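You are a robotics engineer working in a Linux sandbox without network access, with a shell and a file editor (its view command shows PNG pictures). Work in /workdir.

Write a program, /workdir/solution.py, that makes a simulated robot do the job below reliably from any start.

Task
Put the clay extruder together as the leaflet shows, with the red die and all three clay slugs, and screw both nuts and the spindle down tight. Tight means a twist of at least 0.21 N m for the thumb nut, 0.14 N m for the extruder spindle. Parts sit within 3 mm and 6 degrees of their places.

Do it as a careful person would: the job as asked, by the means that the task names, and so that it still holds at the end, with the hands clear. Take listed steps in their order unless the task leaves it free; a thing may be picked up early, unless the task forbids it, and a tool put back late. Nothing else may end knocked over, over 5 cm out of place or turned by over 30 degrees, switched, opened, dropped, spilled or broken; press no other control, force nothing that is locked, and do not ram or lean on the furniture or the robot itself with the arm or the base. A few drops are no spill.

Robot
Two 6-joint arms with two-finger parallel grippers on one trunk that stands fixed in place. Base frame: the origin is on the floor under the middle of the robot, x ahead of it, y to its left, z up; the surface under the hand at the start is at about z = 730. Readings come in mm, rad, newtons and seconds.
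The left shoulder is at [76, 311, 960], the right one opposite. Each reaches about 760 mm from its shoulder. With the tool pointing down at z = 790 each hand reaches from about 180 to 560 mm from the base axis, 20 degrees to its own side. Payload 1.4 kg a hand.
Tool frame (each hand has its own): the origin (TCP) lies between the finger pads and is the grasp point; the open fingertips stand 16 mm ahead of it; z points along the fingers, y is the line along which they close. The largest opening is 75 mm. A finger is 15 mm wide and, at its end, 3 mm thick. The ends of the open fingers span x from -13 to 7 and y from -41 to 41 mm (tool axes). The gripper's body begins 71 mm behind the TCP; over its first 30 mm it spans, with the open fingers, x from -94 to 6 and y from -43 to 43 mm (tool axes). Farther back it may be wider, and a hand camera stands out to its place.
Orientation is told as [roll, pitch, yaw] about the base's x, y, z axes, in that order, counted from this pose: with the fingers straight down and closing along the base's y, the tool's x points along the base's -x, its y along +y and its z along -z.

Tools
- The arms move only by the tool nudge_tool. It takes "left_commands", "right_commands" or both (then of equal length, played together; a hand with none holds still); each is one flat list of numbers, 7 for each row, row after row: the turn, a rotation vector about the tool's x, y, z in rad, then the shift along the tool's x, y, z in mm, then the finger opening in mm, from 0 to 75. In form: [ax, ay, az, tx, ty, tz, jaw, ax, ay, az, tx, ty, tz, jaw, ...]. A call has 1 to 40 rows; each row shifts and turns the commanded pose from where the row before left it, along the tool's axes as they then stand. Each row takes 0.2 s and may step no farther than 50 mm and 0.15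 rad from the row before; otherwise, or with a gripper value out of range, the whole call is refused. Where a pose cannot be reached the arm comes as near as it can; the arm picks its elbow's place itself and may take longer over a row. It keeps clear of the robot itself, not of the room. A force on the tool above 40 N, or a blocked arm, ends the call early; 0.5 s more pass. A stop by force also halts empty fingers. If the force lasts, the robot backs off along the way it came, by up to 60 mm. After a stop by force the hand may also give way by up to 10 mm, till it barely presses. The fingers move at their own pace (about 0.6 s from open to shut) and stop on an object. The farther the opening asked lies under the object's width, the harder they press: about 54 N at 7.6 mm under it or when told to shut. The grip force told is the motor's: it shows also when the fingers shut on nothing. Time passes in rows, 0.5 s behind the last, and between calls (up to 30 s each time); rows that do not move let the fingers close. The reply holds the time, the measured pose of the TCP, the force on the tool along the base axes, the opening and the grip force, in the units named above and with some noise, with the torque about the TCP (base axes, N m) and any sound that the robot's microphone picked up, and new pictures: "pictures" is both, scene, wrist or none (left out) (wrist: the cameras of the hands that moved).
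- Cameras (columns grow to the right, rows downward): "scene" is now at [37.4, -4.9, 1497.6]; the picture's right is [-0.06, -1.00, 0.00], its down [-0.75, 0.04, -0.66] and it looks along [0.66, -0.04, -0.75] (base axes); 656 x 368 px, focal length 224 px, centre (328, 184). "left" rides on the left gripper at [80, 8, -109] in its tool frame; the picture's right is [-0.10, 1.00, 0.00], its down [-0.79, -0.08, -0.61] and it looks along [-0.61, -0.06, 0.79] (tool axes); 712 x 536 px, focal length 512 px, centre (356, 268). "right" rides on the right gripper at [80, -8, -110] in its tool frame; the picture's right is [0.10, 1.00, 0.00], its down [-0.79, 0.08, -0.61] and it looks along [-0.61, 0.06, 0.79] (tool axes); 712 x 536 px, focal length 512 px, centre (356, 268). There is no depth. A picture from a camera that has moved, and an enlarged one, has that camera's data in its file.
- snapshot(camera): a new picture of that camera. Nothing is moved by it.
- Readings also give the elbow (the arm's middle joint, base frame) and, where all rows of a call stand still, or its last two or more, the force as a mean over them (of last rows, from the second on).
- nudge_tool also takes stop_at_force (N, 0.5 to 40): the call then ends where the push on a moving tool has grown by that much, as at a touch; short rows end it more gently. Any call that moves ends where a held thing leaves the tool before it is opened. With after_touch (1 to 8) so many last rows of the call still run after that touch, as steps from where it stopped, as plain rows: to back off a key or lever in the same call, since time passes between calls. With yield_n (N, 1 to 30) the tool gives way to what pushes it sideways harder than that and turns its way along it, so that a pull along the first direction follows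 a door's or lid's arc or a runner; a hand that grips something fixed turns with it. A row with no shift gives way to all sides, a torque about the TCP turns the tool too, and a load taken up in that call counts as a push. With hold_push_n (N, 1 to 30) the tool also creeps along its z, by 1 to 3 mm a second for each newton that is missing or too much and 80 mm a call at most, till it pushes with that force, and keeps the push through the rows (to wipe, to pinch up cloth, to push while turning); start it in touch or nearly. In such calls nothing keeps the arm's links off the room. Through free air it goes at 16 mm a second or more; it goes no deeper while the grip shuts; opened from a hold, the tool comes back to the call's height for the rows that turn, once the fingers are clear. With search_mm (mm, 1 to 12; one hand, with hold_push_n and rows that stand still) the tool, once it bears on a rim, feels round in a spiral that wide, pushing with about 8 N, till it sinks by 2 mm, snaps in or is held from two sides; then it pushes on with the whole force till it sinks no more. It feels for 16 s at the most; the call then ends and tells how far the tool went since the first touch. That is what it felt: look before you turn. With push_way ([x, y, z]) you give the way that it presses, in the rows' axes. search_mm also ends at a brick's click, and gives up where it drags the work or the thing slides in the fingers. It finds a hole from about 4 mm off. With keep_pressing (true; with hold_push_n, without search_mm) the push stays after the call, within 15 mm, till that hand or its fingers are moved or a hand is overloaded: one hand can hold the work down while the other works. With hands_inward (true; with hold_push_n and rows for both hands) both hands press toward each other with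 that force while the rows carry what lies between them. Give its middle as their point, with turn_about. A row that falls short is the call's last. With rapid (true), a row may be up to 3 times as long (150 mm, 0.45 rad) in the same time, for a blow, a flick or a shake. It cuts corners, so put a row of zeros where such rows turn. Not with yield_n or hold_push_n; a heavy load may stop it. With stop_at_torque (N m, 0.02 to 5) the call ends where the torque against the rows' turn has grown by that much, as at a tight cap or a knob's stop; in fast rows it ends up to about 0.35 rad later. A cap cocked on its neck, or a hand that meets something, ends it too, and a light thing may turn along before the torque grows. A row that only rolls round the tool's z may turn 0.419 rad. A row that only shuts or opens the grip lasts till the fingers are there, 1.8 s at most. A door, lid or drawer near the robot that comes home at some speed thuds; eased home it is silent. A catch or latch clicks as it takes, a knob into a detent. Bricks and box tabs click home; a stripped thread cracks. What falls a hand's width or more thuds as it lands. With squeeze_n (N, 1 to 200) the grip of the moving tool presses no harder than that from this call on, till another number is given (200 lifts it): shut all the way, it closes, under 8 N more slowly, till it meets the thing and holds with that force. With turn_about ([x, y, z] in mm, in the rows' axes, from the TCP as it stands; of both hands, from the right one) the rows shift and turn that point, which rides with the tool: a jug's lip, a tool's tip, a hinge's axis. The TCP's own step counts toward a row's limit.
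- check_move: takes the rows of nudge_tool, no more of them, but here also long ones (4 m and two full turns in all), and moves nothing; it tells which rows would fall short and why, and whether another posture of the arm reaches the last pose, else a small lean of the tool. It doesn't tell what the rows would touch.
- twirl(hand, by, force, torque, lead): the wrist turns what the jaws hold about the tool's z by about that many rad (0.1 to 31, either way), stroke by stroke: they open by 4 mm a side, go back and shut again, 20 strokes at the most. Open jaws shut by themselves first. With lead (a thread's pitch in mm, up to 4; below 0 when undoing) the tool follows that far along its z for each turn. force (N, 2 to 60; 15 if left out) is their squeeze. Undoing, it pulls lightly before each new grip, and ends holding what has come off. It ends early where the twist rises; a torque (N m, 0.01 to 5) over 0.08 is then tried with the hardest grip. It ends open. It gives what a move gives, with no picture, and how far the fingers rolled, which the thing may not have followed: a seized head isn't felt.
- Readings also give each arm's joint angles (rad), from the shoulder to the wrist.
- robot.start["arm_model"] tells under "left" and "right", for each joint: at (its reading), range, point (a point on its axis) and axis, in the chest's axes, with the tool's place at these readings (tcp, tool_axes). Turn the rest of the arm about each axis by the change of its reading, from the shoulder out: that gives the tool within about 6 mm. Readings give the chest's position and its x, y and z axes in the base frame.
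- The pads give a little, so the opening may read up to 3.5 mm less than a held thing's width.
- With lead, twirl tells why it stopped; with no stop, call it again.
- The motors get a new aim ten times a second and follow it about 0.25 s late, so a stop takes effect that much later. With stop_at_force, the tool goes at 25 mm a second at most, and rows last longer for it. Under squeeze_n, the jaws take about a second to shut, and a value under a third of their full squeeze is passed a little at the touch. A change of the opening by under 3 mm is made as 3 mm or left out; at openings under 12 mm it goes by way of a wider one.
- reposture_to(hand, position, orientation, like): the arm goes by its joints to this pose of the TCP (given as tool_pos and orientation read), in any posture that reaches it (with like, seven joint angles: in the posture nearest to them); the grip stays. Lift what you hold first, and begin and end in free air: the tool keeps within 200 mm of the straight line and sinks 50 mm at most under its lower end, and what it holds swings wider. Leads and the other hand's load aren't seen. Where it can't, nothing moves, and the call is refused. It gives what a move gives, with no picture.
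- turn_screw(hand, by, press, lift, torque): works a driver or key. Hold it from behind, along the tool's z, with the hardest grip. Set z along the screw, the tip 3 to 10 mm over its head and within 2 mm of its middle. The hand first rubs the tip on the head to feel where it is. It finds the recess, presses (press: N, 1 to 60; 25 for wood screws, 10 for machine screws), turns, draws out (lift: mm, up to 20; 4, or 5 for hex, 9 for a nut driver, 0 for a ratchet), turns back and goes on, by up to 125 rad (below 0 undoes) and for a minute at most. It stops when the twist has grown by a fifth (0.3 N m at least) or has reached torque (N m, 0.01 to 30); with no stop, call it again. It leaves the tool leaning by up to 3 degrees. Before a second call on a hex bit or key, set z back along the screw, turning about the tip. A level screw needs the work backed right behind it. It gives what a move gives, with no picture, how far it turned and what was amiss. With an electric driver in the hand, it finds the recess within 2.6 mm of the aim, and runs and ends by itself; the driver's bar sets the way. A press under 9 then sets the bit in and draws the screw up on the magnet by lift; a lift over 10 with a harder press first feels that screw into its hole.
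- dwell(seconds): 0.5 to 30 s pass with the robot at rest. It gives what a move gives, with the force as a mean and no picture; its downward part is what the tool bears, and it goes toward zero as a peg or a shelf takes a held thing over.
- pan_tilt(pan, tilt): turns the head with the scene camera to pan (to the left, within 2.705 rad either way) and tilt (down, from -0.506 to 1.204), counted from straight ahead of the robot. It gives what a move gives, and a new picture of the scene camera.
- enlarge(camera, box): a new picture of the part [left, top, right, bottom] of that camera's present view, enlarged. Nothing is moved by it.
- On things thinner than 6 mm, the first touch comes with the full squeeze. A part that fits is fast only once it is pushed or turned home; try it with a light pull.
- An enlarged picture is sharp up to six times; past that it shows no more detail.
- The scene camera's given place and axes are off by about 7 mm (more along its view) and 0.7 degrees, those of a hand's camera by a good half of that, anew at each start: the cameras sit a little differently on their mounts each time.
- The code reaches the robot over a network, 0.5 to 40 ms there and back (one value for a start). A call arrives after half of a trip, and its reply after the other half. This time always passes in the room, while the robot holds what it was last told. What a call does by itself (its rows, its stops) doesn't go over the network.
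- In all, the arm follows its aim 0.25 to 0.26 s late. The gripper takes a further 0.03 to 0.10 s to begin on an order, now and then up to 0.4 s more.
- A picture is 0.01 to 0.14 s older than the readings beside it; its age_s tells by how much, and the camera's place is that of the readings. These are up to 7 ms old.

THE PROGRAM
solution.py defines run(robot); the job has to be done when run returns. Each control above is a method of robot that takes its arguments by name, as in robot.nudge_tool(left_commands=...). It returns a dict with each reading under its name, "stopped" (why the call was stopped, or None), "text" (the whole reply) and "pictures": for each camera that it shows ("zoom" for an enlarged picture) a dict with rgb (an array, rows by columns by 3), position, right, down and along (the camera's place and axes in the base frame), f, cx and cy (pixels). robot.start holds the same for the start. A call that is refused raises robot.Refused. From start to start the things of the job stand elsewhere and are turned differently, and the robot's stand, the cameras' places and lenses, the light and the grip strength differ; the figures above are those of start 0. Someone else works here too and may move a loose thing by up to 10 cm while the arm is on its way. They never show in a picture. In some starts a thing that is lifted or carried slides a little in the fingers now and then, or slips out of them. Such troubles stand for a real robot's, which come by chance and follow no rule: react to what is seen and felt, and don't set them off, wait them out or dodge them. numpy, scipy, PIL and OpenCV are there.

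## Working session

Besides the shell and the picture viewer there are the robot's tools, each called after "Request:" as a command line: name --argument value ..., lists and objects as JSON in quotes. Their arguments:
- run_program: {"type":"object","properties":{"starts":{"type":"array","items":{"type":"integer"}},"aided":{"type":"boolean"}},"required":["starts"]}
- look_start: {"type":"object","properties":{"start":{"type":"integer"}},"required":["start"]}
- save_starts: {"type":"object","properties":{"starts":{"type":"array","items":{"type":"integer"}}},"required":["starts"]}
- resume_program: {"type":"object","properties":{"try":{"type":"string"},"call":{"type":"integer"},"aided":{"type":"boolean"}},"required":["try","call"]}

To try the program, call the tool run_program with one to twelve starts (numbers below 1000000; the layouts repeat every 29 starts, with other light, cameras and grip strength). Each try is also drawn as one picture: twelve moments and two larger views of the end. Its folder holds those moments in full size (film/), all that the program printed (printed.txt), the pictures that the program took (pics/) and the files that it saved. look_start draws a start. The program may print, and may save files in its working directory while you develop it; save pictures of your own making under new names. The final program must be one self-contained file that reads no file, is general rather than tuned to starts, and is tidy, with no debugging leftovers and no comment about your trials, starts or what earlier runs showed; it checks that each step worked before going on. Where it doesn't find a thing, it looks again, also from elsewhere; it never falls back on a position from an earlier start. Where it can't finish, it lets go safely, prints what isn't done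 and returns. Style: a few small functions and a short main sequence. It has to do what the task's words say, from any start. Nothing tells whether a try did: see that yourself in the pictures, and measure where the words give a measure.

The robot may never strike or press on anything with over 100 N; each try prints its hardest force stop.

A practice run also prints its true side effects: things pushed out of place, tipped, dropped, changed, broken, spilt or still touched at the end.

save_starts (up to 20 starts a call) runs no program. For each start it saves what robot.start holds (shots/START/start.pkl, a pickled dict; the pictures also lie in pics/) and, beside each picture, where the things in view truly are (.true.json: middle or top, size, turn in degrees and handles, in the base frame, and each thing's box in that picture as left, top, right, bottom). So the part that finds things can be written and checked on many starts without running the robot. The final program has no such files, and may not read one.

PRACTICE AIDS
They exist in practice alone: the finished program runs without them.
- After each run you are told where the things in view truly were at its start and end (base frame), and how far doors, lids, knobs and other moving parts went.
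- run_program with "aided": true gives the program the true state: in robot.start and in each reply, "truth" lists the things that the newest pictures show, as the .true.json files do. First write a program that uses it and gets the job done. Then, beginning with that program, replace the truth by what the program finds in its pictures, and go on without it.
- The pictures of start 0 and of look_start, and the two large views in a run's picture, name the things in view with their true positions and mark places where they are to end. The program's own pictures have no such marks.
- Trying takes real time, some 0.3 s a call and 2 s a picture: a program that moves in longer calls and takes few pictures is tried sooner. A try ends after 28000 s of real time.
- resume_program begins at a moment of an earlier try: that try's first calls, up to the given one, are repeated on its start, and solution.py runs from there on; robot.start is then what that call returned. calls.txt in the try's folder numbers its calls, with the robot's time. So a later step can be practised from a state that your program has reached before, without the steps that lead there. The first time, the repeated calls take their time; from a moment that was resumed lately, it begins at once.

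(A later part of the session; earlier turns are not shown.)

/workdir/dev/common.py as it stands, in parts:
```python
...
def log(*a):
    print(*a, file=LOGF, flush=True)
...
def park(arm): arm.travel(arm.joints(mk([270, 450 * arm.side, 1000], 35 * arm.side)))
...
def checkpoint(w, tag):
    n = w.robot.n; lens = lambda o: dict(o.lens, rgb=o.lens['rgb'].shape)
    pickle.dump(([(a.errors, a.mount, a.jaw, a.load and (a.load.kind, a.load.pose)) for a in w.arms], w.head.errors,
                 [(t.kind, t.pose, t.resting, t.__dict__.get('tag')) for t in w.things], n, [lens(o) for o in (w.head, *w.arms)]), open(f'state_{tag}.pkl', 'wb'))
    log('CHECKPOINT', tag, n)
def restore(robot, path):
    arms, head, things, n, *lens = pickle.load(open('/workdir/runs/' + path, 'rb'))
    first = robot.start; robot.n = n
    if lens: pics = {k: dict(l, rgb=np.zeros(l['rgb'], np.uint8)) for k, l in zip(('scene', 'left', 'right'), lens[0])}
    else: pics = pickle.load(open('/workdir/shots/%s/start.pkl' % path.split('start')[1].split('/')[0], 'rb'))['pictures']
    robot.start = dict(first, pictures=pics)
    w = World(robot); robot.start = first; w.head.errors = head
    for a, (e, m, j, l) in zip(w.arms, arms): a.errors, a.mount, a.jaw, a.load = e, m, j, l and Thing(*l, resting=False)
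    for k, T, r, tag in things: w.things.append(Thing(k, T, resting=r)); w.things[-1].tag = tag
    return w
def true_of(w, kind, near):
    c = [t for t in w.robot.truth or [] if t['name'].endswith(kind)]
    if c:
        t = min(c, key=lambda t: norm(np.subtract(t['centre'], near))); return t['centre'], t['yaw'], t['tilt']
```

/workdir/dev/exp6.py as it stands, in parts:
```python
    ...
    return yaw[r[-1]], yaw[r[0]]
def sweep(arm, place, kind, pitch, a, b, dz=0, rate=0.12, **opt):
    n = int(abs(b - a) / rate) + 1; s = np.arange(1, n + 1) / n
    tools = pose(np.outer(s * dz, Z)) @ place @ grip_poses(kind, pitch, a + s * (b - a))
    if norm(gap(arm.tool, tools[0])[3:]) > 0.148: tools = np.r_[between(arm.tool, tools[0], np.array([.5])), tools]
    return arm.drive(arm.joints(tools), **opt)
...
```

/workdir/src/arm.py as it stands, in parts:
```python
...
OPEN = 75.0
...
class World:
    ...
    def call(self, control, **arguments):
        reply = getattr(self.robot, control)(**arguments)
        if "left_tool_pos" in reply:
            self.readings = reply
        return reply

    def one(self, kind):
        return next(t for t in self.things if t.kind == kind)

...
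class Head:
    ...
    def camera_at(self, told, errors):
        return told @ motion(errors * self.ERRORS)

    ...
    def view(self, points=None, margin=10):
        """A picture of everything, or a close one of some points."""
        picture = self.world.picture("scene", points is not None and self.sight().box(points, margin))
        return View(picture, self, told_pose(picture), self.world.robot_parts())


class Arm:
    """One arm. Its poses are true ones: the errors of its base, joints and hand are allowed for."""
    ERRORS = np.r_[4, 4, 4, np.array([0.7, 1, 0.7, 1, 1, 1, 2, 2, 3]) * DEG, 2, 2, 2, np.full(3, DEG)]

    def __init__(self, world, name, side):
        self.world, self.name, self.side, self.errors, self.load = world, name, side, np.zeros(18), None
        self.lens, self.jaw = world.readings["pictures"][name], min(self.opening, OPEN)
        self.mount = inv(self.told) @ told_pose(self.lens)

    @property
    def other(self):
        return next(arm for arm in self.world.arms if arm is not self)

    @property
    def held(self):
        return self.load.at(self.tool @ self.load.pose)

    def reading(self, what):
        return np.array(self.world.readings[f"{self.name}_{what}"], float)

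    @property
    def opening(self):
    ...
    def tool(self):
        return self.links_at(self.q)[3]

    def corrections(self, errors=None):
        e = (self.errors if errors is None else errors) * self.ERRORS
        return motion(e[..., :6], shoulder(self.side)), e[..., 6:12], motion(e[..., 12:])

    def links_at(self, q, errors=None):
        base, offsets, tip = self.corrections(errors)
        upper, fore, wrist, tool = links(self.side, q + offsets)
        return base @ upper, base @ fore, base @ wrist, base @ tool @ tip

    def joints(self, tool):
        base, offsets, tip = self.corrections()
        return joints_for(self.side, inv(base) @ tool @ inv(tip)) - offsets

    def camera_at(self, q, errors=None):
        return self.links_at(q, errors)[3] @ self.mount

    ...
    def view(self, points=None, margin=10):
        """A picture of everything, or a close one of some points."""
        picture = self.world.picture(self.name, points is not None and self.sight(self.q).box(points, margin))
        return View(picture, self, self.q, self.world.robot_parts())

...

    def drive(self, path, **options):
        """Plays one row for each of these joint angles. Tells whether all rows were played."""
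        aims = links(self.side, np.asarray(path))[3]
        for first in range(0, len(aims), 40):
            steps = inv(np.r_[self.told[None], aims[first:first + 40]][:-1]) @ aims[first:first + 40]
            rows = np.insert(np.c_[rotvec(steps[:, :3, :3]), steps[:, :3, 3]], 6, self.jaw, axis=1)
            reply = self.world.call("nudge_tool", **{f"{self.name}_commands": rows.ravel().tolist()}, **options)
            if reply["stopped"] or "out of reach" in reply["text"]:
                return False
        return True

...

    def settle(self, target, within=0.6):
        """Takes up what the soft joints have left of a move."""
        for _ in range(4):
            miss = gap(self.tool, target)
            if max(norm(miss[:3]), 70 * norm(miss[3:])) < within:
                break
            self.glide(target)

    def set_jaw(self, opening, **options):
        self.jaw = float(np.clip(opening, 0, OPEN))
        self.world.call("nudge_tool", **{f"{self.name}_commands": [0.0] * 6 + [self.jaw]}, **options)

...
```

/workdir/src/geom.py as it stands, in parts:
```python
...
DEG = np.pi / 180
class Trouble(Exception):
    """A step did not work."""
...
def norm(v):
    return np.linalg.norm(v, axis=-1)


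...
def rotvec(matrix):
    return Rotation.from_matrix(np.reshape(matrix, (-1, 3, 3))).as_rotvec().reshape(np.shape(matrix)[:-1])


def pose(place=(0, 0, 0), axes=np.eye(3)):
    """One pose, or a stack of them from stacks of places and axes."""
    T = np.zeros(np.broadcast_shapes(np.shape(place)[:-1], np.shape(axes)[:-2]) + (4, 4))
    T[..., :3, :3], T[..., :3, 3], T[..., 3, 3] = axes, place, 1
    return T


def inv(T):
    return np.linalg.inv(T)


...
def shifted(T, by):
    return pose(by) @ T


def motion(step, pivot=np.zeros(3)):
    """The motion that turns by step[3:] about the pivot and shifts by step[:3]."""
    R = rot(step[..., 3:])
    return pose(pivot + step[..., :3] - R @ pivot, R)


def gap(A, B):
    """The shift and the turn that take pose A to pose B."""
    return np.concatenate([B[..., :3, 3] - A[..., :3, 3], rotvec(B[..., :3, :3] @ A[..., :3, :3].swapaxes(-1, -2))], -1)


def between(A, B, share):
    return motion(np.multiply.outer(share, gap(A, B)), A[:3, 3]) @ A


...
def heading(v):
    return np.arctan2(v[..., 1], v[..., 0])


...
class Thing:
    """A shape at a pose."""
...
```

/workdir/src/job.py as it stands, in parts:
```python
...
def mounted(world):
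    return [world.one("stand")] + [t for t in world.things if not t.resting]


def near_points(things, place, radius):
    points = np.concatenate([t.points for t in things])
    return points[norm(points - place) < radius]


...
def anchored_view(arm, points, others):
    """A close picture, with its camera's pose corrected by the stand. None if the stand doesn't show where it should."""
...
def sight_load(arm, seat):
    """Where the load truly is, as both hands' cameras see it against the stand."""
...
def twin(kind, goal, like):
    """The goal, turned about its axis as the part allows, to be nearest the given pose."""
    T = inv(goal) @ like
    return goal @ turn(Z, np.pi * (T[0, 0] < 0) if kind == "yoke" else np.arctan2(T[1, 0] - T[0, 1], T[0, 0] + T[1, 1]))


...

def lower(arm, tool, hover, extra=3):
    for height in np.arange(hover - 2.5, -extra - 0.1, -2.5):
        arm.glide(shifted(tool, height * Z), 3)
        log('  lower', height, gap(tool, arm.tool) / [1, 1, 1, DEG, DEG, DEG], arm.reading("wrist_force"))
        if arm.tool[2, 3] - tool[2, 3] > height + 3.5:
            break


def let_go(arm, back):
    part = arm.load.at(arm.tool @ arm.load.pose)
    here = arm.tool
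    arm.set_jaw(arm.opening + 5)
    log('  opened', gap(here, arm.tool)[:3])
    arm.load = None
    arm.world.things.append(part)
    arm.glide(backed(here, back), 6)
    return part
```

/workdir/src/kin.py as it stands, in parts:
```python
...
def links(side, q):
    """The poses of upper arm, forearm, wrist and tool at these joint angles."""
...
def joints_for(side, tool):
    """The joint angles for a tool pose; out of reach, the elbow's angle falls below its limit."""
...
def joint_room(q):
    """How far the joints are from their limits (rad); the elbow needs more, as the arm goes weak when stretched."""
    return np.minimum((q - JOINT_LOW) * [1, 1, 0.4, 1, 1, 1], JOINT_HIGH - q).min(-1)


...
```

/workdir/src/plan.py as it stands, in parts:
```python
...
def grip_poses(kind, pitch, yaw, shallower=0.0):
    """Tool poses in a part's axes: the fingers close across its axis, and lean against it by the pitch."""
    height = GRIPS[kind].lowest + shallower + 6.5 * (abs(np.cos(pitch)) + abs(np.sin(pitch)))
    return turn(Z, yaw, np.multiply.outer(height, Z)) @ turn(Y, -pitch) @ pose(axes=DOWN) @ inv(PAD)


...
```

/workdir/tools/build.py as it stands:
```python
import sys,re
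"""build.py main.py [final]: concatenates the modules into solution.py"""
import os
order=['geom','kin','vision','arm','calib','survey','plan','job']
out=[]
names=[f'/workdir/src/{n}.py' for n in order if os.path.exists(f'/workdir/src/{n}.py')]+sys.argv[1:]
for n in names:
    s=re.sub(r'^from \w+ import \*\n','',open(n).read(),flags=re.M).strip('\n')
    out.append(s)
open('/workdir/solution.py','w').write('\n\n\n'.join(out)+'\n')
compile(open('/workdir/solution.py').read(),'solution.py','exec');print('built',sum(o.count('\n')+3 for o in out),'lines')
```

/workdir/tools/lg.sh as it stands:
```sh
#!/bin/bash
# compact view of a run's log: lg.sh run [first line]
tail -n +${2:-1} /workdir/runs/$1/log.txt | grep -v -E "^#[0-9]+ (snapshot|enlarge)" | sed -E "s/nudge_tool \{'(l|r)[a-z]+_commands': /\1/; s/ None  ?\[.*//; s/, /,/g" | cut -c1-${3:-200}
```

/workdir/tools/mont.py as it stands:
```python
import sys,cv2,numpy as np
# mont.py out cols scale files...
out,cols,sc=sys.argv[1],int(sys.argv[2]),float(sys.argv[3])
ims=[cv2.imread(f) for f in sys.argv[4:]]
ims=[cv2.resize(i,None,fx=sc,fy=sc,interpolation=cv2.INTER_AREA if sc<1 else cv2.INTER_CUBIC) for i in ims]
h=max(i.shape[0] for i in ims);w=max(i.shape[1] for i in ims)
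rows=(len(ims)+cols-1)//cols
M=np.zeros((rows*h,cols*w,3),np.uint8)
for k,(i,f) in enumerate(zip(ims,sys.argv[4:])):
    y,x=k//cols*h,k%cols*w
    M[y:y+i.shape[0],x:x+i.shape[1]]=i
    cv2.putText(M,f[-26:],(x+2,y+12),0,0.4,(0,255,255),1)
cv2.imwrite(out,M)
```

```bash
cd /workdir && python - <<'E'
s=open('src/arm.py').read()
a=s.index('    def drive(self');b=s.index('    def settle(')
s=s[:a]+'''    def drive(self, path, touching=False, **options):
        """Plays one row for each of these joint angles. Tells whether all rows were played.

        A free hand counts from where it stands, which takes up the sag of the joints; one that touches
        something counts from its last aim, so that its push doesn't pile up."""
        aims = np.r_[[self.aim if touching else self.told], links(self.side, np.asarray(path))[3]]
        while norm(gap(*aims[:2])[3:]) > 0.149:
            aims = np.insert(aims, 1, between(*aims[:2], 0.5), axis=0)
        steps = inv(aims[:-1]) @ aims[1:]
        rows = np.insert(np.c_[rotvec(steps[:, :3, :3]), steps[:, :3, 3]], 6, self.jaw, axis=1)
        for first in range(0, len(rows), 40):
            reply = self.world.call("nudge_tool", **{f"{self.name}_commands": rows[first:first + 40].ravel().tolist()}, **options)
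            if reply["stopped"] or "out of reach" in reply["text"]:
                self.aim = self.told
                return False
        self.aim = aims[-1]
        return True

    def glide(self, target, pace=12.0, touching=False, **options):
        """Goes straight to the target, by pace mm a row."""
        start = self.aimed if touching else self.tool
        step = gap(start, target)
        count = int(max(norm(step[:3]), 200 * norm(step[3:])) / pace) + 1
        path = self.joints(between(start, target, np.arange(1, count + 1) / count))
        if joint_room(path).min() < -0.02:
            raise Trouble("the hand can't get there")
        return self.drive(path, touching, **options)

'''+s[b:]
s=s.replace('''        self.lens, self.jaw = world.readings["pictures"][name], min(self.opening, OPEN)
''','''        self.lens, self.jaw, self.aim = world.readings["pictures"][name], min(self.opening, OPEN), self.told
''')
s=s.replace('''    def corrections(self''','''    @property
    def aimed(self):
        return self.links_at(joints_for(self.side, self.aim))[3]

    def corrections(self''')
open('src/arm.py','w').write(s)
s=open('src/job.py').read()
a=s.index('def lower(');b=s.index('def let_go(')
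s=s[:a]+'''def lower(arm, tool, hover, lead_in, press=4.0):
    """Goes down in short steps. Tells how far over its place the load came to rest."""
    for height in np.linspace(hover, lead_in, int((hover - lead_in) / 2.5) + 2)[1:]:
        arm.glide(shifted(tool, height * Z), 3)
        log('  lower', height, gap(tool, arm.tool) / [1, 1, 1, DEG, DEG, DEG], arm.reading("wrist_force"))
    for _ in range(3):
        if norm(gap(tool, arm.tool)[:2]) > 0.7:
            arm.glide(shifted(tool, lead_in * Z), 3)
            log('  lower', gap(tool, arm.tool) / [1, 1, 1, DEG, DEG, DEG], arm.reading("wrist_force"))
    arm.glide(shifted(tool, -press * Z), 1.5)
    log('  lower', gap(tool, arm.tool) / [1, 1, 1, DEG, DEG, DEG], arm.reading("wrist_force"))
    return gap(tool, arm.tool)[2]


'''+s[b:]
open('src/job.py','w').write(s)
s=open('dev/common.py').read()
s=s.replace("[lens(o) for o in (w.head, *w.arms)])","[lens(o) for o in (w.head, *w.arms)], [a.aim for a in w.arms])")
s=s.replace("    for k, T, r, tag in things:","    for a, aim in zip(w.arms, lens[1] if len(lens) > 1 else ()): a.aim = aim\n    for k, T, r, tag in things:")
open('dev/common.py','w').write(s)
s=open('dev/exp6.py').read()
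s=s[:s.index('def sweep')]+'''
def local_error(arm, place, kind):
    """The shift from the true frame to this arm's frame at this posture."""
    w = arm.world; part = Thing(kind, place)
    v = anchored_view(arm, np.r_[part.points, near_points(mounted(w), place[:3, 3], 90)], [part])
    fix = arm.camera_at(arm.q) @ inv(v.pose)
    return gap(place, fix @ place)
def arc_tools(place, kind, pitch, yaws, fixes):
    known = sorted(fixes); e = np.array([np.interp(yaws, known, [fixes[k][i] for k in known]) for i in range(6)]).T
    return motion(e, place[:3, 3]) @ place @ grip_poses(kind, pitch, yaws)
def sweep(arm, place, kind, pitch, a, b, fixes, rate=0.14, **opt):
    n = int(abs(b - a) / rate) + 1
    tools = arc_tools(place, kind, pitch, np.linspace(a, b, n + 1)[1:], fixes)
    ok = arm.drive(arm.joints(tools), **opt)
    log('   miss', gap(tools[-1], arm.tool) / [1, 1, 1, DEG, DEG, DEG])
    return ok
def yaw_now(arm, place, near):
    h = heading((inv(place) @ arm.tool)[:3, 1]) - np.pi / 2
    return near + (h - near + np.pi) % (2 * np.pi) - np.pi
def main(robot):
    w = restore(robot, '021_start22/state_nut_hover.pkl'); st = w.one('stand')
    arm = w.arms[1]; kind = 'nut'; pitch = 40 * DEG
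    seat = st.pose @ pose((56, 0, 181.5))
    a, b = 190 * DEG, 44 * DEG
    seen = sight_load(arm, seat); tool = twin(kind, seat, seen) @ inv(seen) @ arm.tool
    lower(arm, tool, 10, 4.5)
    park(arm.other)
    a0 = yaw_now(arm, seat, a); fixes = {a0: gap(seat, pose(arm.held.pose[:3, 3], seat[:3, :3]))}; log(fixes)
    sweep(arm, shifted(seat, -3 * Z), kind, pitch, a0, a0 - 50 * DEG, fixes, touching=True)
    arm.glide(shifted(arm.aimed, 3 * Z), touching=True)
    arm.set_jaw(42); arm.load = None; fixes = {}; here = a0 - 50 * DEG
    for y in (b, (a + b) / 2, a):
        sweep(arm, seat, kind, pitch, here, y, {0: np.zeros(6)}); here = y
        fixes[y] = local_error(arm, seat, kind); log('FIX', y / DEG, fixes[y] / [1, 1, 1, DEG, DEG, DEG], true_of(w, kind, seat[:3, 3]), true_of(w, 'stand', seat[:3, 3]))
    place = seat
    for k in range(20):
        arm.settle(arc_tools(place, kind, pitch, np.array([a]), fixes)[0], 1.2); t0 = arm.tool
        arm.set_jaw(0); log('   shut', gap(t0, arm.tool)[:3])
        done = not sweep(arm, shifted(place, -1.5 * Z), kind, pitch, a, b, fixes, touching=True, stop_at_torque=0.2)
        if done: break
        arm.set_jaw(42)
        place = shifted(place, (a - b) / 2 / np.pi * -1.25 * Z)
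        sweep(arm, place, kind, pitch, b, a, fixes, touching=True)
        arm.view(place[None, :3, 3], 60); log('  truth', true_of(w, kind, seat[:3, 3]), true_of(w, 'stand', seat[:3, 3]), place[2, 3] + 9.5)
    arm.view(place[None, :3, 3], 60); log('  truth', true_of(w, kind, seat[:3, 3]), true_of(w, 'stand', seat[:3, 3]), yaw_now(arm, place, b) / DEG)
    checkpoint(w, 'nut_stop')
'''
open('dev/exp6.py','w').write(s)
E
python tools/build.py dev/common.py dev/exp6.py
```

```text
built 1225 lines
```

Request:
resume_program --try "021_start22" --call 277 --aided true

```text
start 22: the program ran to its end; ended at 528 s after 100 calls; force stops 0; side effects: extruder nut is still touched; picture: runs/022_start22/film.png
truly, at the start (base frame, mm): extruder stand middle [470.0, -35.0, 834.0], turned -90.0 degrees; extruder die middle [514.0, 345.0, 737.0], turned 115.0 degrees; extruder barrel middle [412.0, 181.0, 784.0], turned -1.0 degrees; clay slug middle [561.0, 67.0, 753.0], turned -175.0 degrees; clay slug middle [474.0, 78.0, 753.0], turned -179.0 degrees; clay slug middle [556.0, 180.0, 753.0], turned -168.0 degrees; extruder piston middle [471.0, -280.0, 753.0], turned 167.0 degrees; extruder yoke middle [544.0, -261.0, 752.0], turned -108.0 degrees; thumb nut middle [364.0, -80.0, 751.0], turned -88.0 degrees; thumb nut middle [552.0, -101.0, 751.0], turned 1.0 degrees; extruder spindle middle [343.0, -333.0, 745.0], turned 148.0 degrees; extruder die middle [394.0, 258.0, 749.0], turned -90.0 degrees; extruder board middle [470.0, -35.0, 753.0], turned -90.0 degrees; extruder die middle [546.0, 258.0, 749.0], turned -90.0 degrees
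truly, at the end (base frame, mm): extruder stand middle [470.0, -35.0, 834.0], turned -90.0 degrees; extruder barrel middle [471.0, -34.0, 841.0], turned -40.0 degrees; extruder piston middle [471.0, -34.0, 886.0], turned -72.0 degrees; extruder yoke middle [471.0, -35.0, 912.0], turned -90.0 degrees; thumb nut middle [470.0, -91.0, 925.0], turned -96.0 degrees; extruder spindle middle [343.0, -333.0, 745.0], turned 146.0 degrees; extruder board middle [470.0, -35.0, 753.0], turned -90.0 degrees; leaflet middle [778.0, -114.0, 863.0], turned -87.0 degrees; extruder die middle [394.0, 258.0, 749.0], turned -90.0 degrees; extruder die middle [546.0, 258.0, 749.0], turned -90.0 degrees
```

```bash
cd /workdir && tools/lg.sh 022_start22 | head -60; echo ...;  tools/lg.sh 022_start22 | grep truth; tools/lg.sh 022_start22 1 400| tail -14
```

```text
  anchor right 0.83 [-0.18  1.54 -0.41  0.35 -0.33  0.14]
  anchor left 0.84 [-1.65 -1.1  -1.35 -0.58 -0.4   0.09]
  load 0.78 [-0.69  0.01  0.74 -0.04 -0.    0.03]
#280 r2} t=341.5 [463.1,-100.0,951.5] F[-1.6,-0.6,-0.7] M[0.04,0.0,0.05] o=28.9 g=26.3
  lower 8.166666666666666 [ 0.06  0.33  8.79  0.25 -0.22  0.04] [-1.6 -0.6 -0.7]
#281 r1} t=342.2 [463.0,-100.0,948.3] F[-1.9,-1.7,-1.1] M[0.02,0.01,-0.04] o=28.9 g=26.6
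  lower 6.333333333333334 [ 0.01  0.32  5.55 -0.1   0.07  0.03] [-1.9 -1.7 -1.1]
#282 r1} t=343.0 [462.9,-100.5,948.1] F[0.2,-0.8,0.8] M[-0.03,-0.04,0.02] o=28.9 g=26.3
  lower 4.5 [-0.09 -0.2   5.34 -0.11  0.15 -0.11] [ 0.2 -0.8  0.8]
#283 r7} t=344.9 [463.3,-100.0,941.7] F[-1.8,-2.6,7.3] M[-0.03,0.0,0.02] o=28.9 g=25.3
  lower [ 0.35  0.25 -1.06  0.27  0.17  0.12] [-1.8 -2.6  7.3]
#284 l25} t=350.5 [271.4,448.2,997.8] F[0.6,-0.2,-0.2] M[0.03,-0.02,0.0] o=75.0 g=0.1
{np.float64(2.572114236213533): array([ 0.  , 1.96,-1.53, 0.  , 0.  , 0.  ])}
#285 r7} t=352.4 [463.3,-93.1,940.5] F[-7.6,-4.1,10.0] M[0.19,-0.01,0.03] o=29.0 g=26.3
   miss [-2.08 -2.37  3.24 -0.65  0.04  0.12]
#286 r1} t=353.1 [463.4,-92.9,941.4] F[-5.8,-2.7,7.2] M[0.06,-0.02,0.02] o=29.0 g=26.2
#287 r1} t=354.0 [465.2,-91.6,939.4] F[-0.8,-0.3,0.5] M[-0.04,0.01,-0.01] o=42.0 g=0.0
#288 r7} t=356.0 [472.1,-87.8,944.1] F[2.0,2.1,1.4] M[0.01,0.04,0.03] o=42.0 g=0.0
   miss [ 1.12  1.06  0.39  0.53 -0.38  0.14]
  anchor right 0.84 [-0.83  0.16 -0.45  0.19 -0.37  0.27]
FIX 44.0 [-0.89  0.07 -0.53  0.19 -0.37  0.27] ([470.0,-91.0,933.0],-132.0,0) ([470.0,-35.0,834.0],-90.0,0)
#290 r10} t=358.8 [464.1,-96.2,940.4] F[0.6,0.4,0.5] M[-0.03,0.04,-0.02] o=42.0 g=0.0
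   miss [-0.5  -1.21 -1.14 -0.08  0.23 -0.5 ]
  anchor right 0.87 [ 1.21 -0.1  -0.64  0.54 -0.37  0.32]
FIX 117.0 [ 1.17 -0.35 -0.88  0.54 -0.37  0.32] ([470.0,-91.0,933.0],-132.0,0) ([470.0,-35.0,834.0],-90.0,0)
#292 r10} t=361.7 [468.2,-101.9,943.7] F[-3.3,0.2,-1.4] M[-0.04,0.0,-0.03] o=42.0 g=0.0
   miss [-0.28  0.89  0.72 -0.01 -0.24  0.35]
  anchor right 0.86 [ 0.36  0.05 -0.1   0.32 -0.32 -0.25]
FIX 190.0 [ 0.1  -0.1  -0.24  0.32 -0.32 -0.25] ([470.0,-91.0,933.0],-132.0,0) ([470.0,-35.0,834.0],-90.0,0)
#294 r1} t=362.7 [469.0,-102.5,941.8] F[1.1,0.3,0.2] M[-0.01,0.0,0.01] o=42.0 g=0.0
#295 r1} t=364.0 [468.3,-102.5,942.4] F[-2.3,-0.5,0.0] M[0.08,-0.22,-0.05] o=29.1 g=27.0
   shut [-0.7   0.01  0.57]
#296 r19,'stop_at_torque': 0.2} t=368.3 [469.8,-88.8,942.7] F[1.8,1.2,2.9] M[0.0,0.17,0.01] o=29.1 g=26.4
   miss [-0.1   0.03  1.04  0.28  0.06  0.32]
#297 r1} t=369.2 [470.4,-88.3,941.1] F[0.7,1.1,1.1] M[-0.01,0.01,-0.01] o=42.1 g=0.1
#298 r19} t=373.5 [468.3,-103.1,942.1] F[-2.0,-0.2,0.1] M[-0.03,0.03,-0.03] o=42.1 g=0.1
   miss [-0.13 -0.18 -0.03  0.09 -0.08 -0.05]
  truth ([470.0,-91.0,932.0],82.0,0) ([470.0,-35.0,834.0],-90.0,0) 932.4930555555555
#300 r1} t=375.2 [468.3,-102.7,942.7] F[0.8,-0.1,3.4] M[-0.05,0.0,0.01] o=29.1 g=26.5
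   shut [-0.   0.4  0.6]
#301 r19,'stop_at_torque': 0.2} t=379.5 [470.3,-90.1,942.9] F[-1.4,0.1,0.5] M[0.02,0.04,0.01] o=29.1 g=26.5
   miss [ 0.4  -1.28  1.78  0.01 -0.15  0.43]
#302 r1} t=380.8 [470.1,-89.3,942.9] F[-0.9,-1.1,0.2] M[0.05,0.01,0.04] o=42.1 g=0.1
#303 r19} t=385.1 [468.9,-102.8,942.3] F[-2.5,-0.3,-0.4] M[0.02,0.01,-0.02] o=42.1 g=0.1
   miss [ 0.48  0.12  0.65 -0.08  0.09 -0.19]
  truth ([470.0,-91.0,932.0],-62.0,0) ([470.0,-35.0,834.0],-90.0,0) 931.9861111111111
#305 r1} t=386.5 [468.3,-102.5,942.0] F[1.9,-0.2,1.3] M[-0.02,0.14,0.04] o=29.1 g=26.4
   shut [-0.6   0.29 -0.31]
#306 r19,'stop_at_torque': 0.2} t=390.8 [469.9,-89.2,941.8] F[-0.8,-1.8,0.2] M[-0.15,0.22,0.02] o=29.1 g=27.3
   miss [ 0.02 -0.4   1.18  0.14 -0.05  0.72]
#307 r1} t=391.7 [469.8,-89.3,941.2] F[-1.5,-1.2,0.4] M[0.02,-0.02,0.03] o=42.2 g=0.0
#308 r19} t=396.0 [469.1,-103.4,941.6] F[-2.5,-0.7,-0.3] M[0.0,0.03,0.02] o=42.2 g=0.0
   miss [ 0.68 -0.5   0.49 -0.02 -0.04 -0.3 ]
  truth ([470.0,-91.0,931.0],153.0,0) ([470.0,-35.0,834.0],-90.0,0) 931.4791666666666
#310 r1} t=397.3 [468.7,-103.6,942.0] F[1.1,0.6,2.1] M[-0.06,-0.13,0.0] o=29.1 g=27.1
   shut [-0.4  -0.18  0.35]
#311 r19,'stop_at_torque': 0.2} t=401.6 [469.7,-89.1,941.3] F[-1.0,0.0,2.4] M[-0.08,0.23,0.05] o=29.1 g=27.5
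   miss [-0.18 -0.3   1.18  0.19 -0.01  0.6 ]
#312 r1} t=402.5 [470.2,-89.1,940.6] F[-0.9,-0.8,-1.1] M[0.03,-0.02,0.04] o=42.1 g=0.1
#313 r19} t=406.9 [468.6,-103.9,941.6] F[-2.7,-1.1,-1.9] M[-0.01,0.0,-0.07] o=42.1 g=0.1
...
  truth ([470.0,-91.0,932.0],82.0,0) ([470.0,-35.0,834.0],-90.0,0) 932.4930555555555
  truth ([470.0,-91.0,932.0],-62.0,0) ([470.0,-35.0,834.0],-90.0,0) 931.9861111111111
  truth ([470.0,-91.0,931.0],153.0,0) ([470.0,-35.0,834.0],-90.0,0) 931.4791666666666
  truth ([470.0,-91.0,931.0],8.0,0) ([470.0,-35.0,834.0],-90.0,0) 930.9722222222222
  truth ([470.0,-91.0,930.0],-136.0,0) ([470.0,-35.0,834.0],-90.0,0) 930.4652777777777
  truth ([470.0,-91.0,930.0],78.0,0) ([470.0,-35.0,834.0],-90.0,0) 929.9583333333333
  truth ([470.0,-91.0,929.0],-67.0,0) ([470.0,-35.0,834.0],-90.0,0) 929.4513888888888
  truth ([470.0,-91.0,929.0],148.0,0) ([470.0,-35.0,834.0],-90.0,0) 928.9444444444443
  truth ([470.0,-91.0,928.0],3.0,0) ([470.0,-35.0,834.0],-90.0,0) 928.4374999999999
  truth ([470.0,-91.0,928.0],-142.0,0) ([470.0,-35.0,834.0],-90.0,0) 927.9305555555554
  truth ([470.0,-91.0,927.0],73.0,0) ([470.0,-35.0,834.0],-90.0,0) 927.423611111111
  truth ([470.0,-91.0,927.0],-73.0,0) ([470.0,-35.0,834.0],-90.0,0) 926.9166666666665
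  truth ([470.0,-91.0,926.0],142.0,0) ([470.0,-35.0,834.0],-90.0,0) 926.4097222222221
  truth ([470.0,-91.0,926.0],-3.0,0) ([470.0,-35.0,834.0],-90.0,0) 925.9027777777776
  truth ([470.0,-91.0,925.0],-96.0,0) ([470.0,-35.0,834.0],-90.0,0) 95.63642774191847
   shut [0.1  0.62 0.67]
#370 r19,'stop_at_torque': 0.2} t=517.5 [469.9,-88.8,936.0] F[-0.1,-2.0,1.6] M[-0.05,0.23,0.02] o=29.1 g=26.7
   miss [ 0.08 -0.06  0.95  0.07  0.13  0.8 ]
#371 r1} t=518.4 [470.5,-89.6,936.5] F[-1.1,0.3,-0.2] M[0.01,0.0,0.03] o=42.1 g=0.0
#372 r19} t=522.7 [468.5,-104.2,935.6] F[-1.9,-0.7,-1.0] M[-0.01,-0.01,-0.02] o=42.1 g=0.1
   miss [ 0.13 -1.33 -0.02  0.18  0.49  0.2 ]
  truth ([470.0,-91.0,926.0],-3.0,0) ([470.0,-35.0,834.0],-90.0,0) 925.9027777777776
#374 r1} t=523.4 [468.8,-102.6,935.1] F[-0.8,-0.5,-0.8] M[-0.01,-0.05,-0.02] o=42.1 g=0.1
#375 r1} t=524.7 [468.2,-102.0,935.8] F[2.0,0.5,0.1] M[-0.02,0.18,-0.01] o=28.9 g=26.9
   shut [-0.61  0.61  0.69]
#376 r19,'stop_at_torque': 0.2} t=528.1 [465.3,-92.8,933.8] F[-0.4,0.2,2.0] M[0.13,-0.07,-0.1] o=28.9 g=26.6 stopped in row 13 (right hand): the torque grew by the amount asked; the commanded pose is now the measured one stopped in row 13 (right hand): the torque grew by the amount asked; the commanded pose is now the measured one [17.4s]
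   miss [-0.86 -5.11  1.15 -0.41 -0.02 51.37]
  truth ([470.0,-91.0,925.0],-96.0,0) ([470.0,-35.0,834.0],-90.0,0) 95.63642774191847
CHECKPOINT nut_stop 377
```

```bash
cd /workdir && python - <<'E'
s=open('dev/exp6.py').read()
s=s[:s.index('def main')]+'''def main(robot):
    w = restore(robot, '022_start22/state_nut_stop.pkl'); st = w.one('stand')
    arm = w.arms[1]; kind = 'nut'; c = np.array([470., -91, 925])
    for k in range(22):
        arm.drive(arm.joints(motion(np.r_[0, 0, 0, 0, 0, -2 * DEG], c) @ arm.aimed)[None], touching=True)
        if k == 11: arm.set_jaw(0, squeeze_n=200)
        r = w.call('dwell', seconds=0.5)
        arm.view(c[None], 60); log('  T', k, round(gap(arm.aimed, arm.tool)[5] / DEG, 2), round(heading(arm.tool[:3, 1]) / DEG, 1), arm.reading('wrist_torque'), arm.reading('wrist_force'), true_of(w, kind, c), true_of(w, 'stand', c))
'''
open('dev/exp9.py','w').write(s)
E
python tools/build.py dev/common.py dev/exp9.py
```

```text
built 1206 lines
```

Request:
resume_program --try "022_start22" --call 377 --aided true

```text
start 22: the program ran to its end; ended at 567 s after 67 calls; force stops 0; side effects: extruder nut is still touched; picture: runs/023_start22/film.png
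truly, at the start (base frame, mm): extruder stand middle [470.0, -35.0, 834.0], turned -90.0 degrees; extruder die middle [514.0, 345.0, 737.0], turned 115.0 degrees; extruder barrel middle [412.0, 181.0, 784.0], turned -1.0 degrees; clay slug middle [561.0, 67.0, 753.0], turned -175.0 degrees; clay slug middle [474.0, 78.0, 753.0], turned -179.0 degrees; clay slug middle [556.0, 180.0, 753.0], turned -168.0 degrees; extruder piston middle [471.0, -280.0, 753.0], turned 167.0 degrees; extruder yoke middle [544.0, -261.0, 752.0], turned -108.0 degrees; thumb nut middle [364.0, -80.0, 751.0], turned -88.0 degrees; thumb nut middle [552.0, -101.0, 751.0], turned 1.0 degrees; extruder spindle middle [343.0, -333.0, 745.0], turned 148.0 degrees; extruder die middle [394.0, 258.0, 749.0], turned -90.0 degrees; extruder board middle [470.0, -35.0, 753.0], turned -90.0 degrees; extruder die middle [546.0, 258.0, 749.0], turned -90.0 degrees
truly, at the end (base frame, mm): extruder stand middle [470.0, -35.0, 834.0], turned -90.0 degrees; extruder barrel middle [471.0, -34.0, 841.0], turned -40.0 degrees; extruder piston middle [471.0, -34.0, 886.0], turned -72.0 degrees; extruder yoke middle [471.0, -35.0, 912.0], turned -90.0 degrees; thumb nut middle [470.0, -91.0, 925.0], turned -118.0 degrees; extruder spindle middle [343.0, -333.0, 745.0], turned 146.0 degrees; extruder board middle [470.0, -35.0, 753.0], turned -90.0 degrees; leaflet middle [778.0, -114.0, 863.0], turned -87.0 degrees; extruder die middle [394.0, 258.0, 749.0], turned -90.0 degrees; extruder die middle [546.0, 258.0, 749.0], turned -90.0 degrees
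```

```bash
cd /workdir && tools/lg.sh 023_start22 | grep -E "^  T|heard"; tools/lg.sh 023_start22 1 300 | sed -n 13,15p
```

```text
  T 0 1.49 95.1 [ 0.13 -0.01  0.08] [-1.7 -1.5 -0.6] ([470.0,-91.0,925.0],-97.0,0) ([470.0,-35.0,834.0],-90.0,0)
  T 1 1.47 93.1 [0.12 0.01 0.16] [-0.9 -2.6  2.3] ([470.0,-91.0,925.0],-99.0,0) ([470.0,-35.0,834.0],-90.0,0)
  T 2 1.71 91.4 [-0.03  0.07  0.15] [-0.2 -0.8  0.9] ([470.0,-91.0,925.0],-100.0,0) ([470.0,-35.0,834.0],-90.0,0)
  T 3 2.11 89.7 [-0.12  0.03  0.15] [-0.2 -0.8 -0.3] ([470.0,-91.0,925.0],-102.0,0) ([470.0,-35.0,834.0],-90.0,0)
  T 4 2.33 88.0 [-0.19  0.04  0.13] [-1.2 -1.3 -0.3] ([470.0,-91.0,925.0],-103.0,0) ([470.0,-35.0,834.0],-90.0,0)
  T 5 2.32 86.0 [-0.15  0.05  0.23] [-0.4 -1.6  0.5] ([470.0,-91.0,925.0],-105.0,0) ([470.0,-35.0,834.0],-90.0,0)
  T 6 2.3 83.9 [-0.16  0.09  0.2 ] [-0.5 -1.2 -0.2] ([470.0,-91.0,925.0],-107.0,0) ([470.0,-35.0,834.0],-90.0,0)
  T 7 2.67 82.3 [-0.18  0.1   0.2 ] [ 0.7 -0.5 -0.7] ([470.0,-91.0,925.0],-108.0,0) ([470.0,-35.0,834.0],-90.0,0)
  T 8 2.66 80.3 [-0.23  0.11  0.21] [-0.5 -0.2  0.3] ([470.0,-91.0,925.0],-109.0,0) ([470.0,-35.0,834.0],-90.0,0)
  T 9 2.51 78.1 [-0.23  0.19  0.23] [ 1.5 -0.6  0.2] ([470.0,-91.0,925.0],-110.0,0) ([470.0,-35.0,834.0],-90.0,0)
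  T 10 2.46 76.1 [-0.15  0.08  0.3 ] [ 0.7 -0.7  0.3] ([470.0,-91.0,925.0],-111.0,0) ([470.0,-35.0,834.0],-90.0,0)
  T 11 2.02 73.7 [-0.06  0.06  0.25] [-0.6 -1.8 -0.5] ([470.0,-91.0,925.0],-111.0,0) ([470.0,-35.0,834.0],-90.0,0)
  T 12 2.58 72.2 [-0.24  0.15  0.24] [ 0.3 -0.6  0.1] ([470.0,-91.0,925.0],-113.0,0) ([470.0,-35.0,834.0],-90.0,0)
  T 13 2.69 70.3 [-0.14  0.17  0.26] [ 0.6 -1.2 -0.1] ([470.0,-91.0,925.0],-114.0,0) ([470.0,-35.0,834.0],-90.0,0)
  T 14 2.79 68.4 [-0.22  0.25  0.32] [-0.2 -0.3  0.2] ([470.0,-91.0,925.0],-116.0,0) ([470.0,-35.0,834.0],-90.0,0)
  T 15 2.73 66.4 [-0.12  0.17  0.3 ] [-0.7 -1.5  1.3] ([470.0,-91.0,925.0],-117.0,0) ([470.0,-35.0,834.0],-90.0,0)
  T 16 2.72 64.4 [-0.1   0.18  0.27] [-0.2 -0.3 -0.6] ([470.0,-91.0,925.0],-118.0,0) ([470.0,-35.0,834.0],-90.0,0)
  T 17 2.42 62.1 [-0.16  0.16  0.22] [-0.2 -0.7  0.4] ([470.0,-91.0,925.0],-118.0,0) ([470.0,-35.0,834.0],-90.0,0)
  T 18 2.08 59.7 [-0.06  0.13  0.17] [-0.9 -1.4 -1.4] ([470.0,-91.0,925.0],-118.0,0) ([470.0,-35.0,834.0],-90.0,0)
  T 19 2.01 57.6 [-0.11  0.16  0.19] [-0.3 -2.2  0.2] ([470.0,-91.0,925.0],-118.0,0) ([470.0,-35.0,834.0],-90.0,0)
  T 20 2.18 55.8 [-0.16  0.2   0.11] [-0.3 -0.2  0.2] ([470.0,-91.0,925.0],-118.0,0) ([470.0,-35.0,834.0],-90.0,0)
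  T 21 1.94 53.6 [ 0.29 -0.05  0.37] [-0.6 -1.9  0.6] ([470.0,-91.0,925.0],-118.0,0) ([470.0,-35.0,834.0],-90.0,0)
#390 r1} t=535.8 [465.1,-91.0,933.7] F[-0.1,-1.3,0.2] M[-0.13,0.1,0.2] o=29.0 g=26.9
#391 dwell {'seconds': 0.5} t=536.8 [465.1,-91.0,933.7] F[-1.2,-1.3,-0.3] M[-0.19,0.04,0.13] o=29.0 g=26.8
  T 4 2.33 88.0 [-0.19  0.04  0.13] [-1.2 -1.3 -0.3] ([470.0,-91.0,925.0],-103.0,0) ([470.0,-35.0,834.0],-90.0,0)
```

```bash
cd /workdir && tools/lg.sh 023_start22 | grep -E "dwell" | cut -c27-130 | tail -14; python tools/mont.py /tmp/m.png 3 0.7 $(ls runs/023_start22/pics/*zoom.png | sed -n '1p;13p;22p')
```

```text
} t=543.8 [465.9,-90.4,934.1] F[-0.5,-0.2,0.3] M[-0.23,0.11,0.21] o=29.0 g=27.4
} t=545.5 [465.9,-89.6,934.4] F[1.5,-0.6,0.2] M[-0.23,0.19,0.23] o=29.0 g=27.6
} t=547.2 [466.0,-89.4,934.5] F[0.7,-0.7,0.3] M[-0.15,0.08,0.3] o=29.1 g=27.8
} t=549.7 [466.1,-89.1,934.4] F[-0.6,-1.8,-0.5] M[-0.06,0.06,0.25] o=28.9 g=55.0
} t=551.4 [466.1,-89.0,934.3] F[0.3,-0.6,0.1] M[-0.24,0.15,0.24] o=28.9 g=55.2
} t=553.2 [466.2,-88.9,934.3] F[0.6,-1.2,-0.1] M[-0.14,0.17,0.26] o=28.9 g=55.6
} t=554.9 [466.4,-88.8,934.5] F[-0.2,-0.3,0.2] M[-0.22,0.25,0.32] o=28.9 g=55.1
} t=556.6 [467.0,-88.9,934.7] F[-0.7,-1.5,1.3] M[-0.12,0.17,0.3] o=28.9 g=56.1
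} t=558.4 [466.8,-88.3,934.9] F[-0.2,-0.3,-0.6] M[-0.1,0.18,0.27] o=29.0 g=56.0
} t=560.1 [467.0,-88.4,934.8] F[-0.2,-0.7,0.4] M[-0.16,0.16,0.22] o=28.9 g=55.5
} t=561.9 [466.8,-88.0,935.0] F[-0.9,-1.4,-1.4] M[-0.06,0.13,0.17] o=28.9 g=56.2
} t=563.6 [467.0,-87.9,935.0] F[-0.3,-2.2,0.2] M[-0.11,0.16,0.19] o=28.9 g=55.5
} t=565.5 [467.0,-87.6,935.0] F[-0.3,-0.2,0.2] M[-0.16,0.2,0.11] o=28.8 g=54.9
} t=567.3 [467.5,-87.9,935.1] F[-0.6,-1.9,0.6] M[0.29,-0.05,0.37] o=28.8 g=54.6
```

View /tmp/m.png

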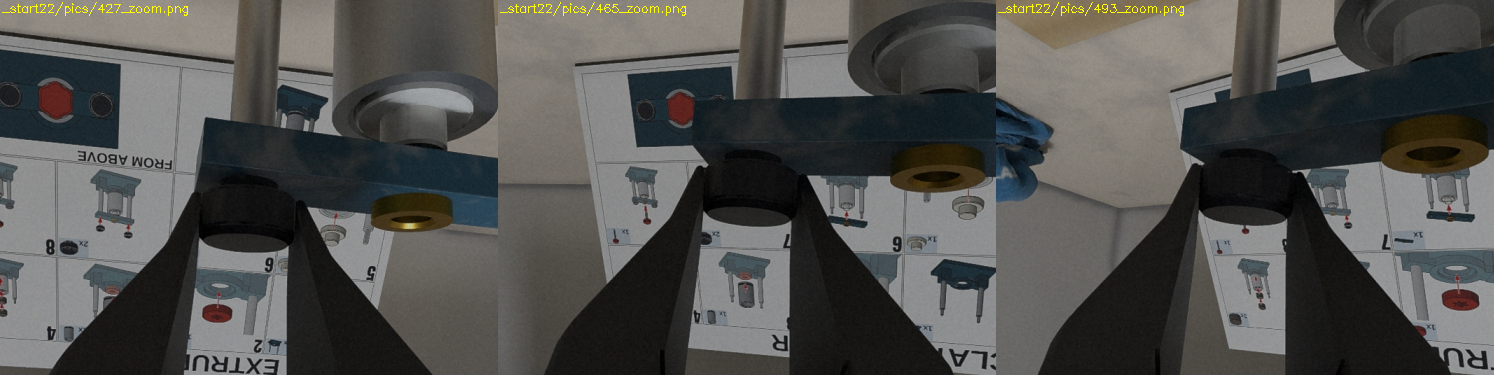

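```bash
cd /workdir && python - <<'E'
s=open('dev/exp6.py').read()
s=s[:s.index('def main')]+'''def main(robot):
    w = restore(robot, '022_start22/state_nut_stop.pkl'); st = w.one('stand')
    arm = w.arms[1]; kind = 'nut'; c = np.array([470., -91, 925]); place = st.pose @ pose((56, 0, 174)); pitch = 40 * DEG; fixes = {0: np.array([.5, 0, 0, .006, -.006, 0])}
    a = 150 * DEG
    for torque, rate in ((0.15, .05), (0.2, .05), (0.25, .05), (0.3, .05), (0.35, .05), (0.4, .05), (0.5, .05), (0.6, .07), (0.8, .1), (1.2, .14)):
        arm.set_jaw(42)
        sweep(arm, place, kind, pitch, yaw_now(arm, place, a), a, fixes)
        arm.settle(arc_tools(place, kind, pitch, np.array([a]), fixes)[0], 1.0)
        arm.set_jaw(0, squeeze_n=200)
        ok = sweep(arm, place, kind, pitch, a, a - 70 * DEG, fixes, rate, touching=True, stop_at_torque=torque)
        arm.view(c[None], 60); log('  T', torque, ok, round((a - yaw_now(arm, place, a)) / DEG, 1), arm.reading('wrist_torque'), arm.reading('wrist_force'), true_of(w, kind, c), true_of(w, 'stand', c))
'''
open('dev/exp9.py','w').write(s)
E
python tools/build.py dev/common.py dev/exp9.py
```

```text
built 1209 lines
```

Request:
resume_program --try "022_start22" --call 377 --aided true

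```text
start 22: the program ran to its end; ended at 580 s after 57 calls; force stops 0; side effects: extruder nut is still touched; picture: runs/024_start22/film.png
truly, at the start (base frame, mm): extruder stand middle [470.0, -35.0, 834.0], turned -90.0 degrees; extruder die middle [514.0, 345.0, 737.0], turned 115.0 degrees; extruder barrel middle [412.0, 181.0, 784.0], turned -1.0 degrees; clay slug middle [561.0, 67.0, 753.0], turned -175.0 degrees; clay slug middle [474.0, 78.0, 753.0], turned -179.0 degrees; clay slug middle [556.0, 180.0, 753.0], turned -168.0 degrees; extruder piston middle [471.0, -280.0, 753.0], turned 167.0 degrees; extruder yoke middle [544.0, -261.0, 752.0], turned -108.0 degrees; thumb nut middle [364.0, -80.0, 751.0], turned -88.0 degrees; thumb nut middle [552.0, -101.0, 751.0], turned 1.0 degrees; extruder spindle middle [343.0, -333.0, 745.0], turned 148.0 degrees; extruder die middle [394.0, 258.0, 749.0], turned -90.0 degrees; extruder board middle [470.0, -35.0, 753.0], turned -90.0 degrees; extruder die middle [546.0, 258.0, 749.0], turned -90.0 degrees
truly, at the end (base frame, mm): extruder stand middle [470.0, -35.0, 834.0], turned -90.0 degrees; extruder barrel middle [471.0, -34.0, 841.0], turned -40.0 degrees; extruder piston middle [471.0, -34.0, 886.0], turned -72.0 degrees; extruder yoke middle [471.0, -35.0, 912.0], turned -91.0 degrees; thumb nut middle [470.0, -91.0, 925.0], turned -123.0 degrees; extruder spindle middle [343.0, -333.0, 745.0], turned 146.0 degrees; extruder board middle [470.0, -35.0, 753.0], turned -90.0 degrees; leaflet middle [778.0, -114.0, 863.0], turned -87.0 degrees; extruder die middle [394.0, 258.0, 749.0], turned -90.0 degrees; extruder die middle [546.0, 258.0, 749.0], turned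 -90.0 degrees
```

```bash
cd /workdir && tools/lg.sh 024_start22 1 330 | grep -E "^  T|heard"
```

```text
  T 0.15 False 0.1 [ 0.04 -0.15 -0.06] [ 0.  -0.9  0.8] ([470.0,-91.0,925.0],-97.0,0) ([470.0,-35.0,834.0],-90.0,0)
  T 0.2 False 0.8 [ 0.07 -0.05 -0.09] [-1.4  0.4  0.1] ([470.0,-91.0,925.0],-98.0,0) ([470.0,-35.0,834.0],-90.0,0)
  T 0.25 False 1.5 [ 0.09 -0.04 -0.05] [-1.4  0.  -0.3] ([470.0,-91.0,925.0],-100.0,0) ([470.0,-35.0,834.0],-90.0,0)
  T 0.3 False 3.7 [ 0.   -0.15 -0.09] [-0.8  0.9  0.8] ([470.0,-91.0,925.0],-104.0,0) ([470.0,-35.0,834.0],-90.0,0)
  T 0.35 False 1.0 [ 0.25  0.16 -0.14] [-0.7 -0.1 -1.3] ([470.0,-91.0,925.0],-105.0,0) ([470.0,-35.0,834.0],-90.0,0)
  T 0.4 False 3.3 [ 0.19  0.18 -0.1 ] [ 0.  -0.9 -0.2] ([470.0,-91.0,925.0],-110.0,0) ([470.0,-35.0,834.0],-90.0,0)
  T 0.5 False 2.1 [ 0.09  0.01 -0.06] [-0.6  0.1  0.7] ([470.0,-91.0,925.0],-112.0,0) ([470.0,-35.0,834.0],-90.0,0)
  T 0.6 False 6.0 [ 0.01 -0.13 -0.09] [-2.1  0.4 -0.4] ([470.0,-91.0,925.0],-116.0,0) ([470.0,-35.0,834.0],-90.0,0)
  T 0.8 True 67.2 [ 0.08 -0.02  0.65] [-1.  -2.8 -0.1] ([470.0,-91.0,925.0],-121.0,0) ([470.0,-35.0,834.0],-90.0,0)
  T 1.2 True 67.6 [-0.27  0.24  0.26] [3.4 2.  0.6] ([470.0,-91.0,925.0],-123.0,0) ([470.0,-35.0,834.0],-90.0,0)
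```

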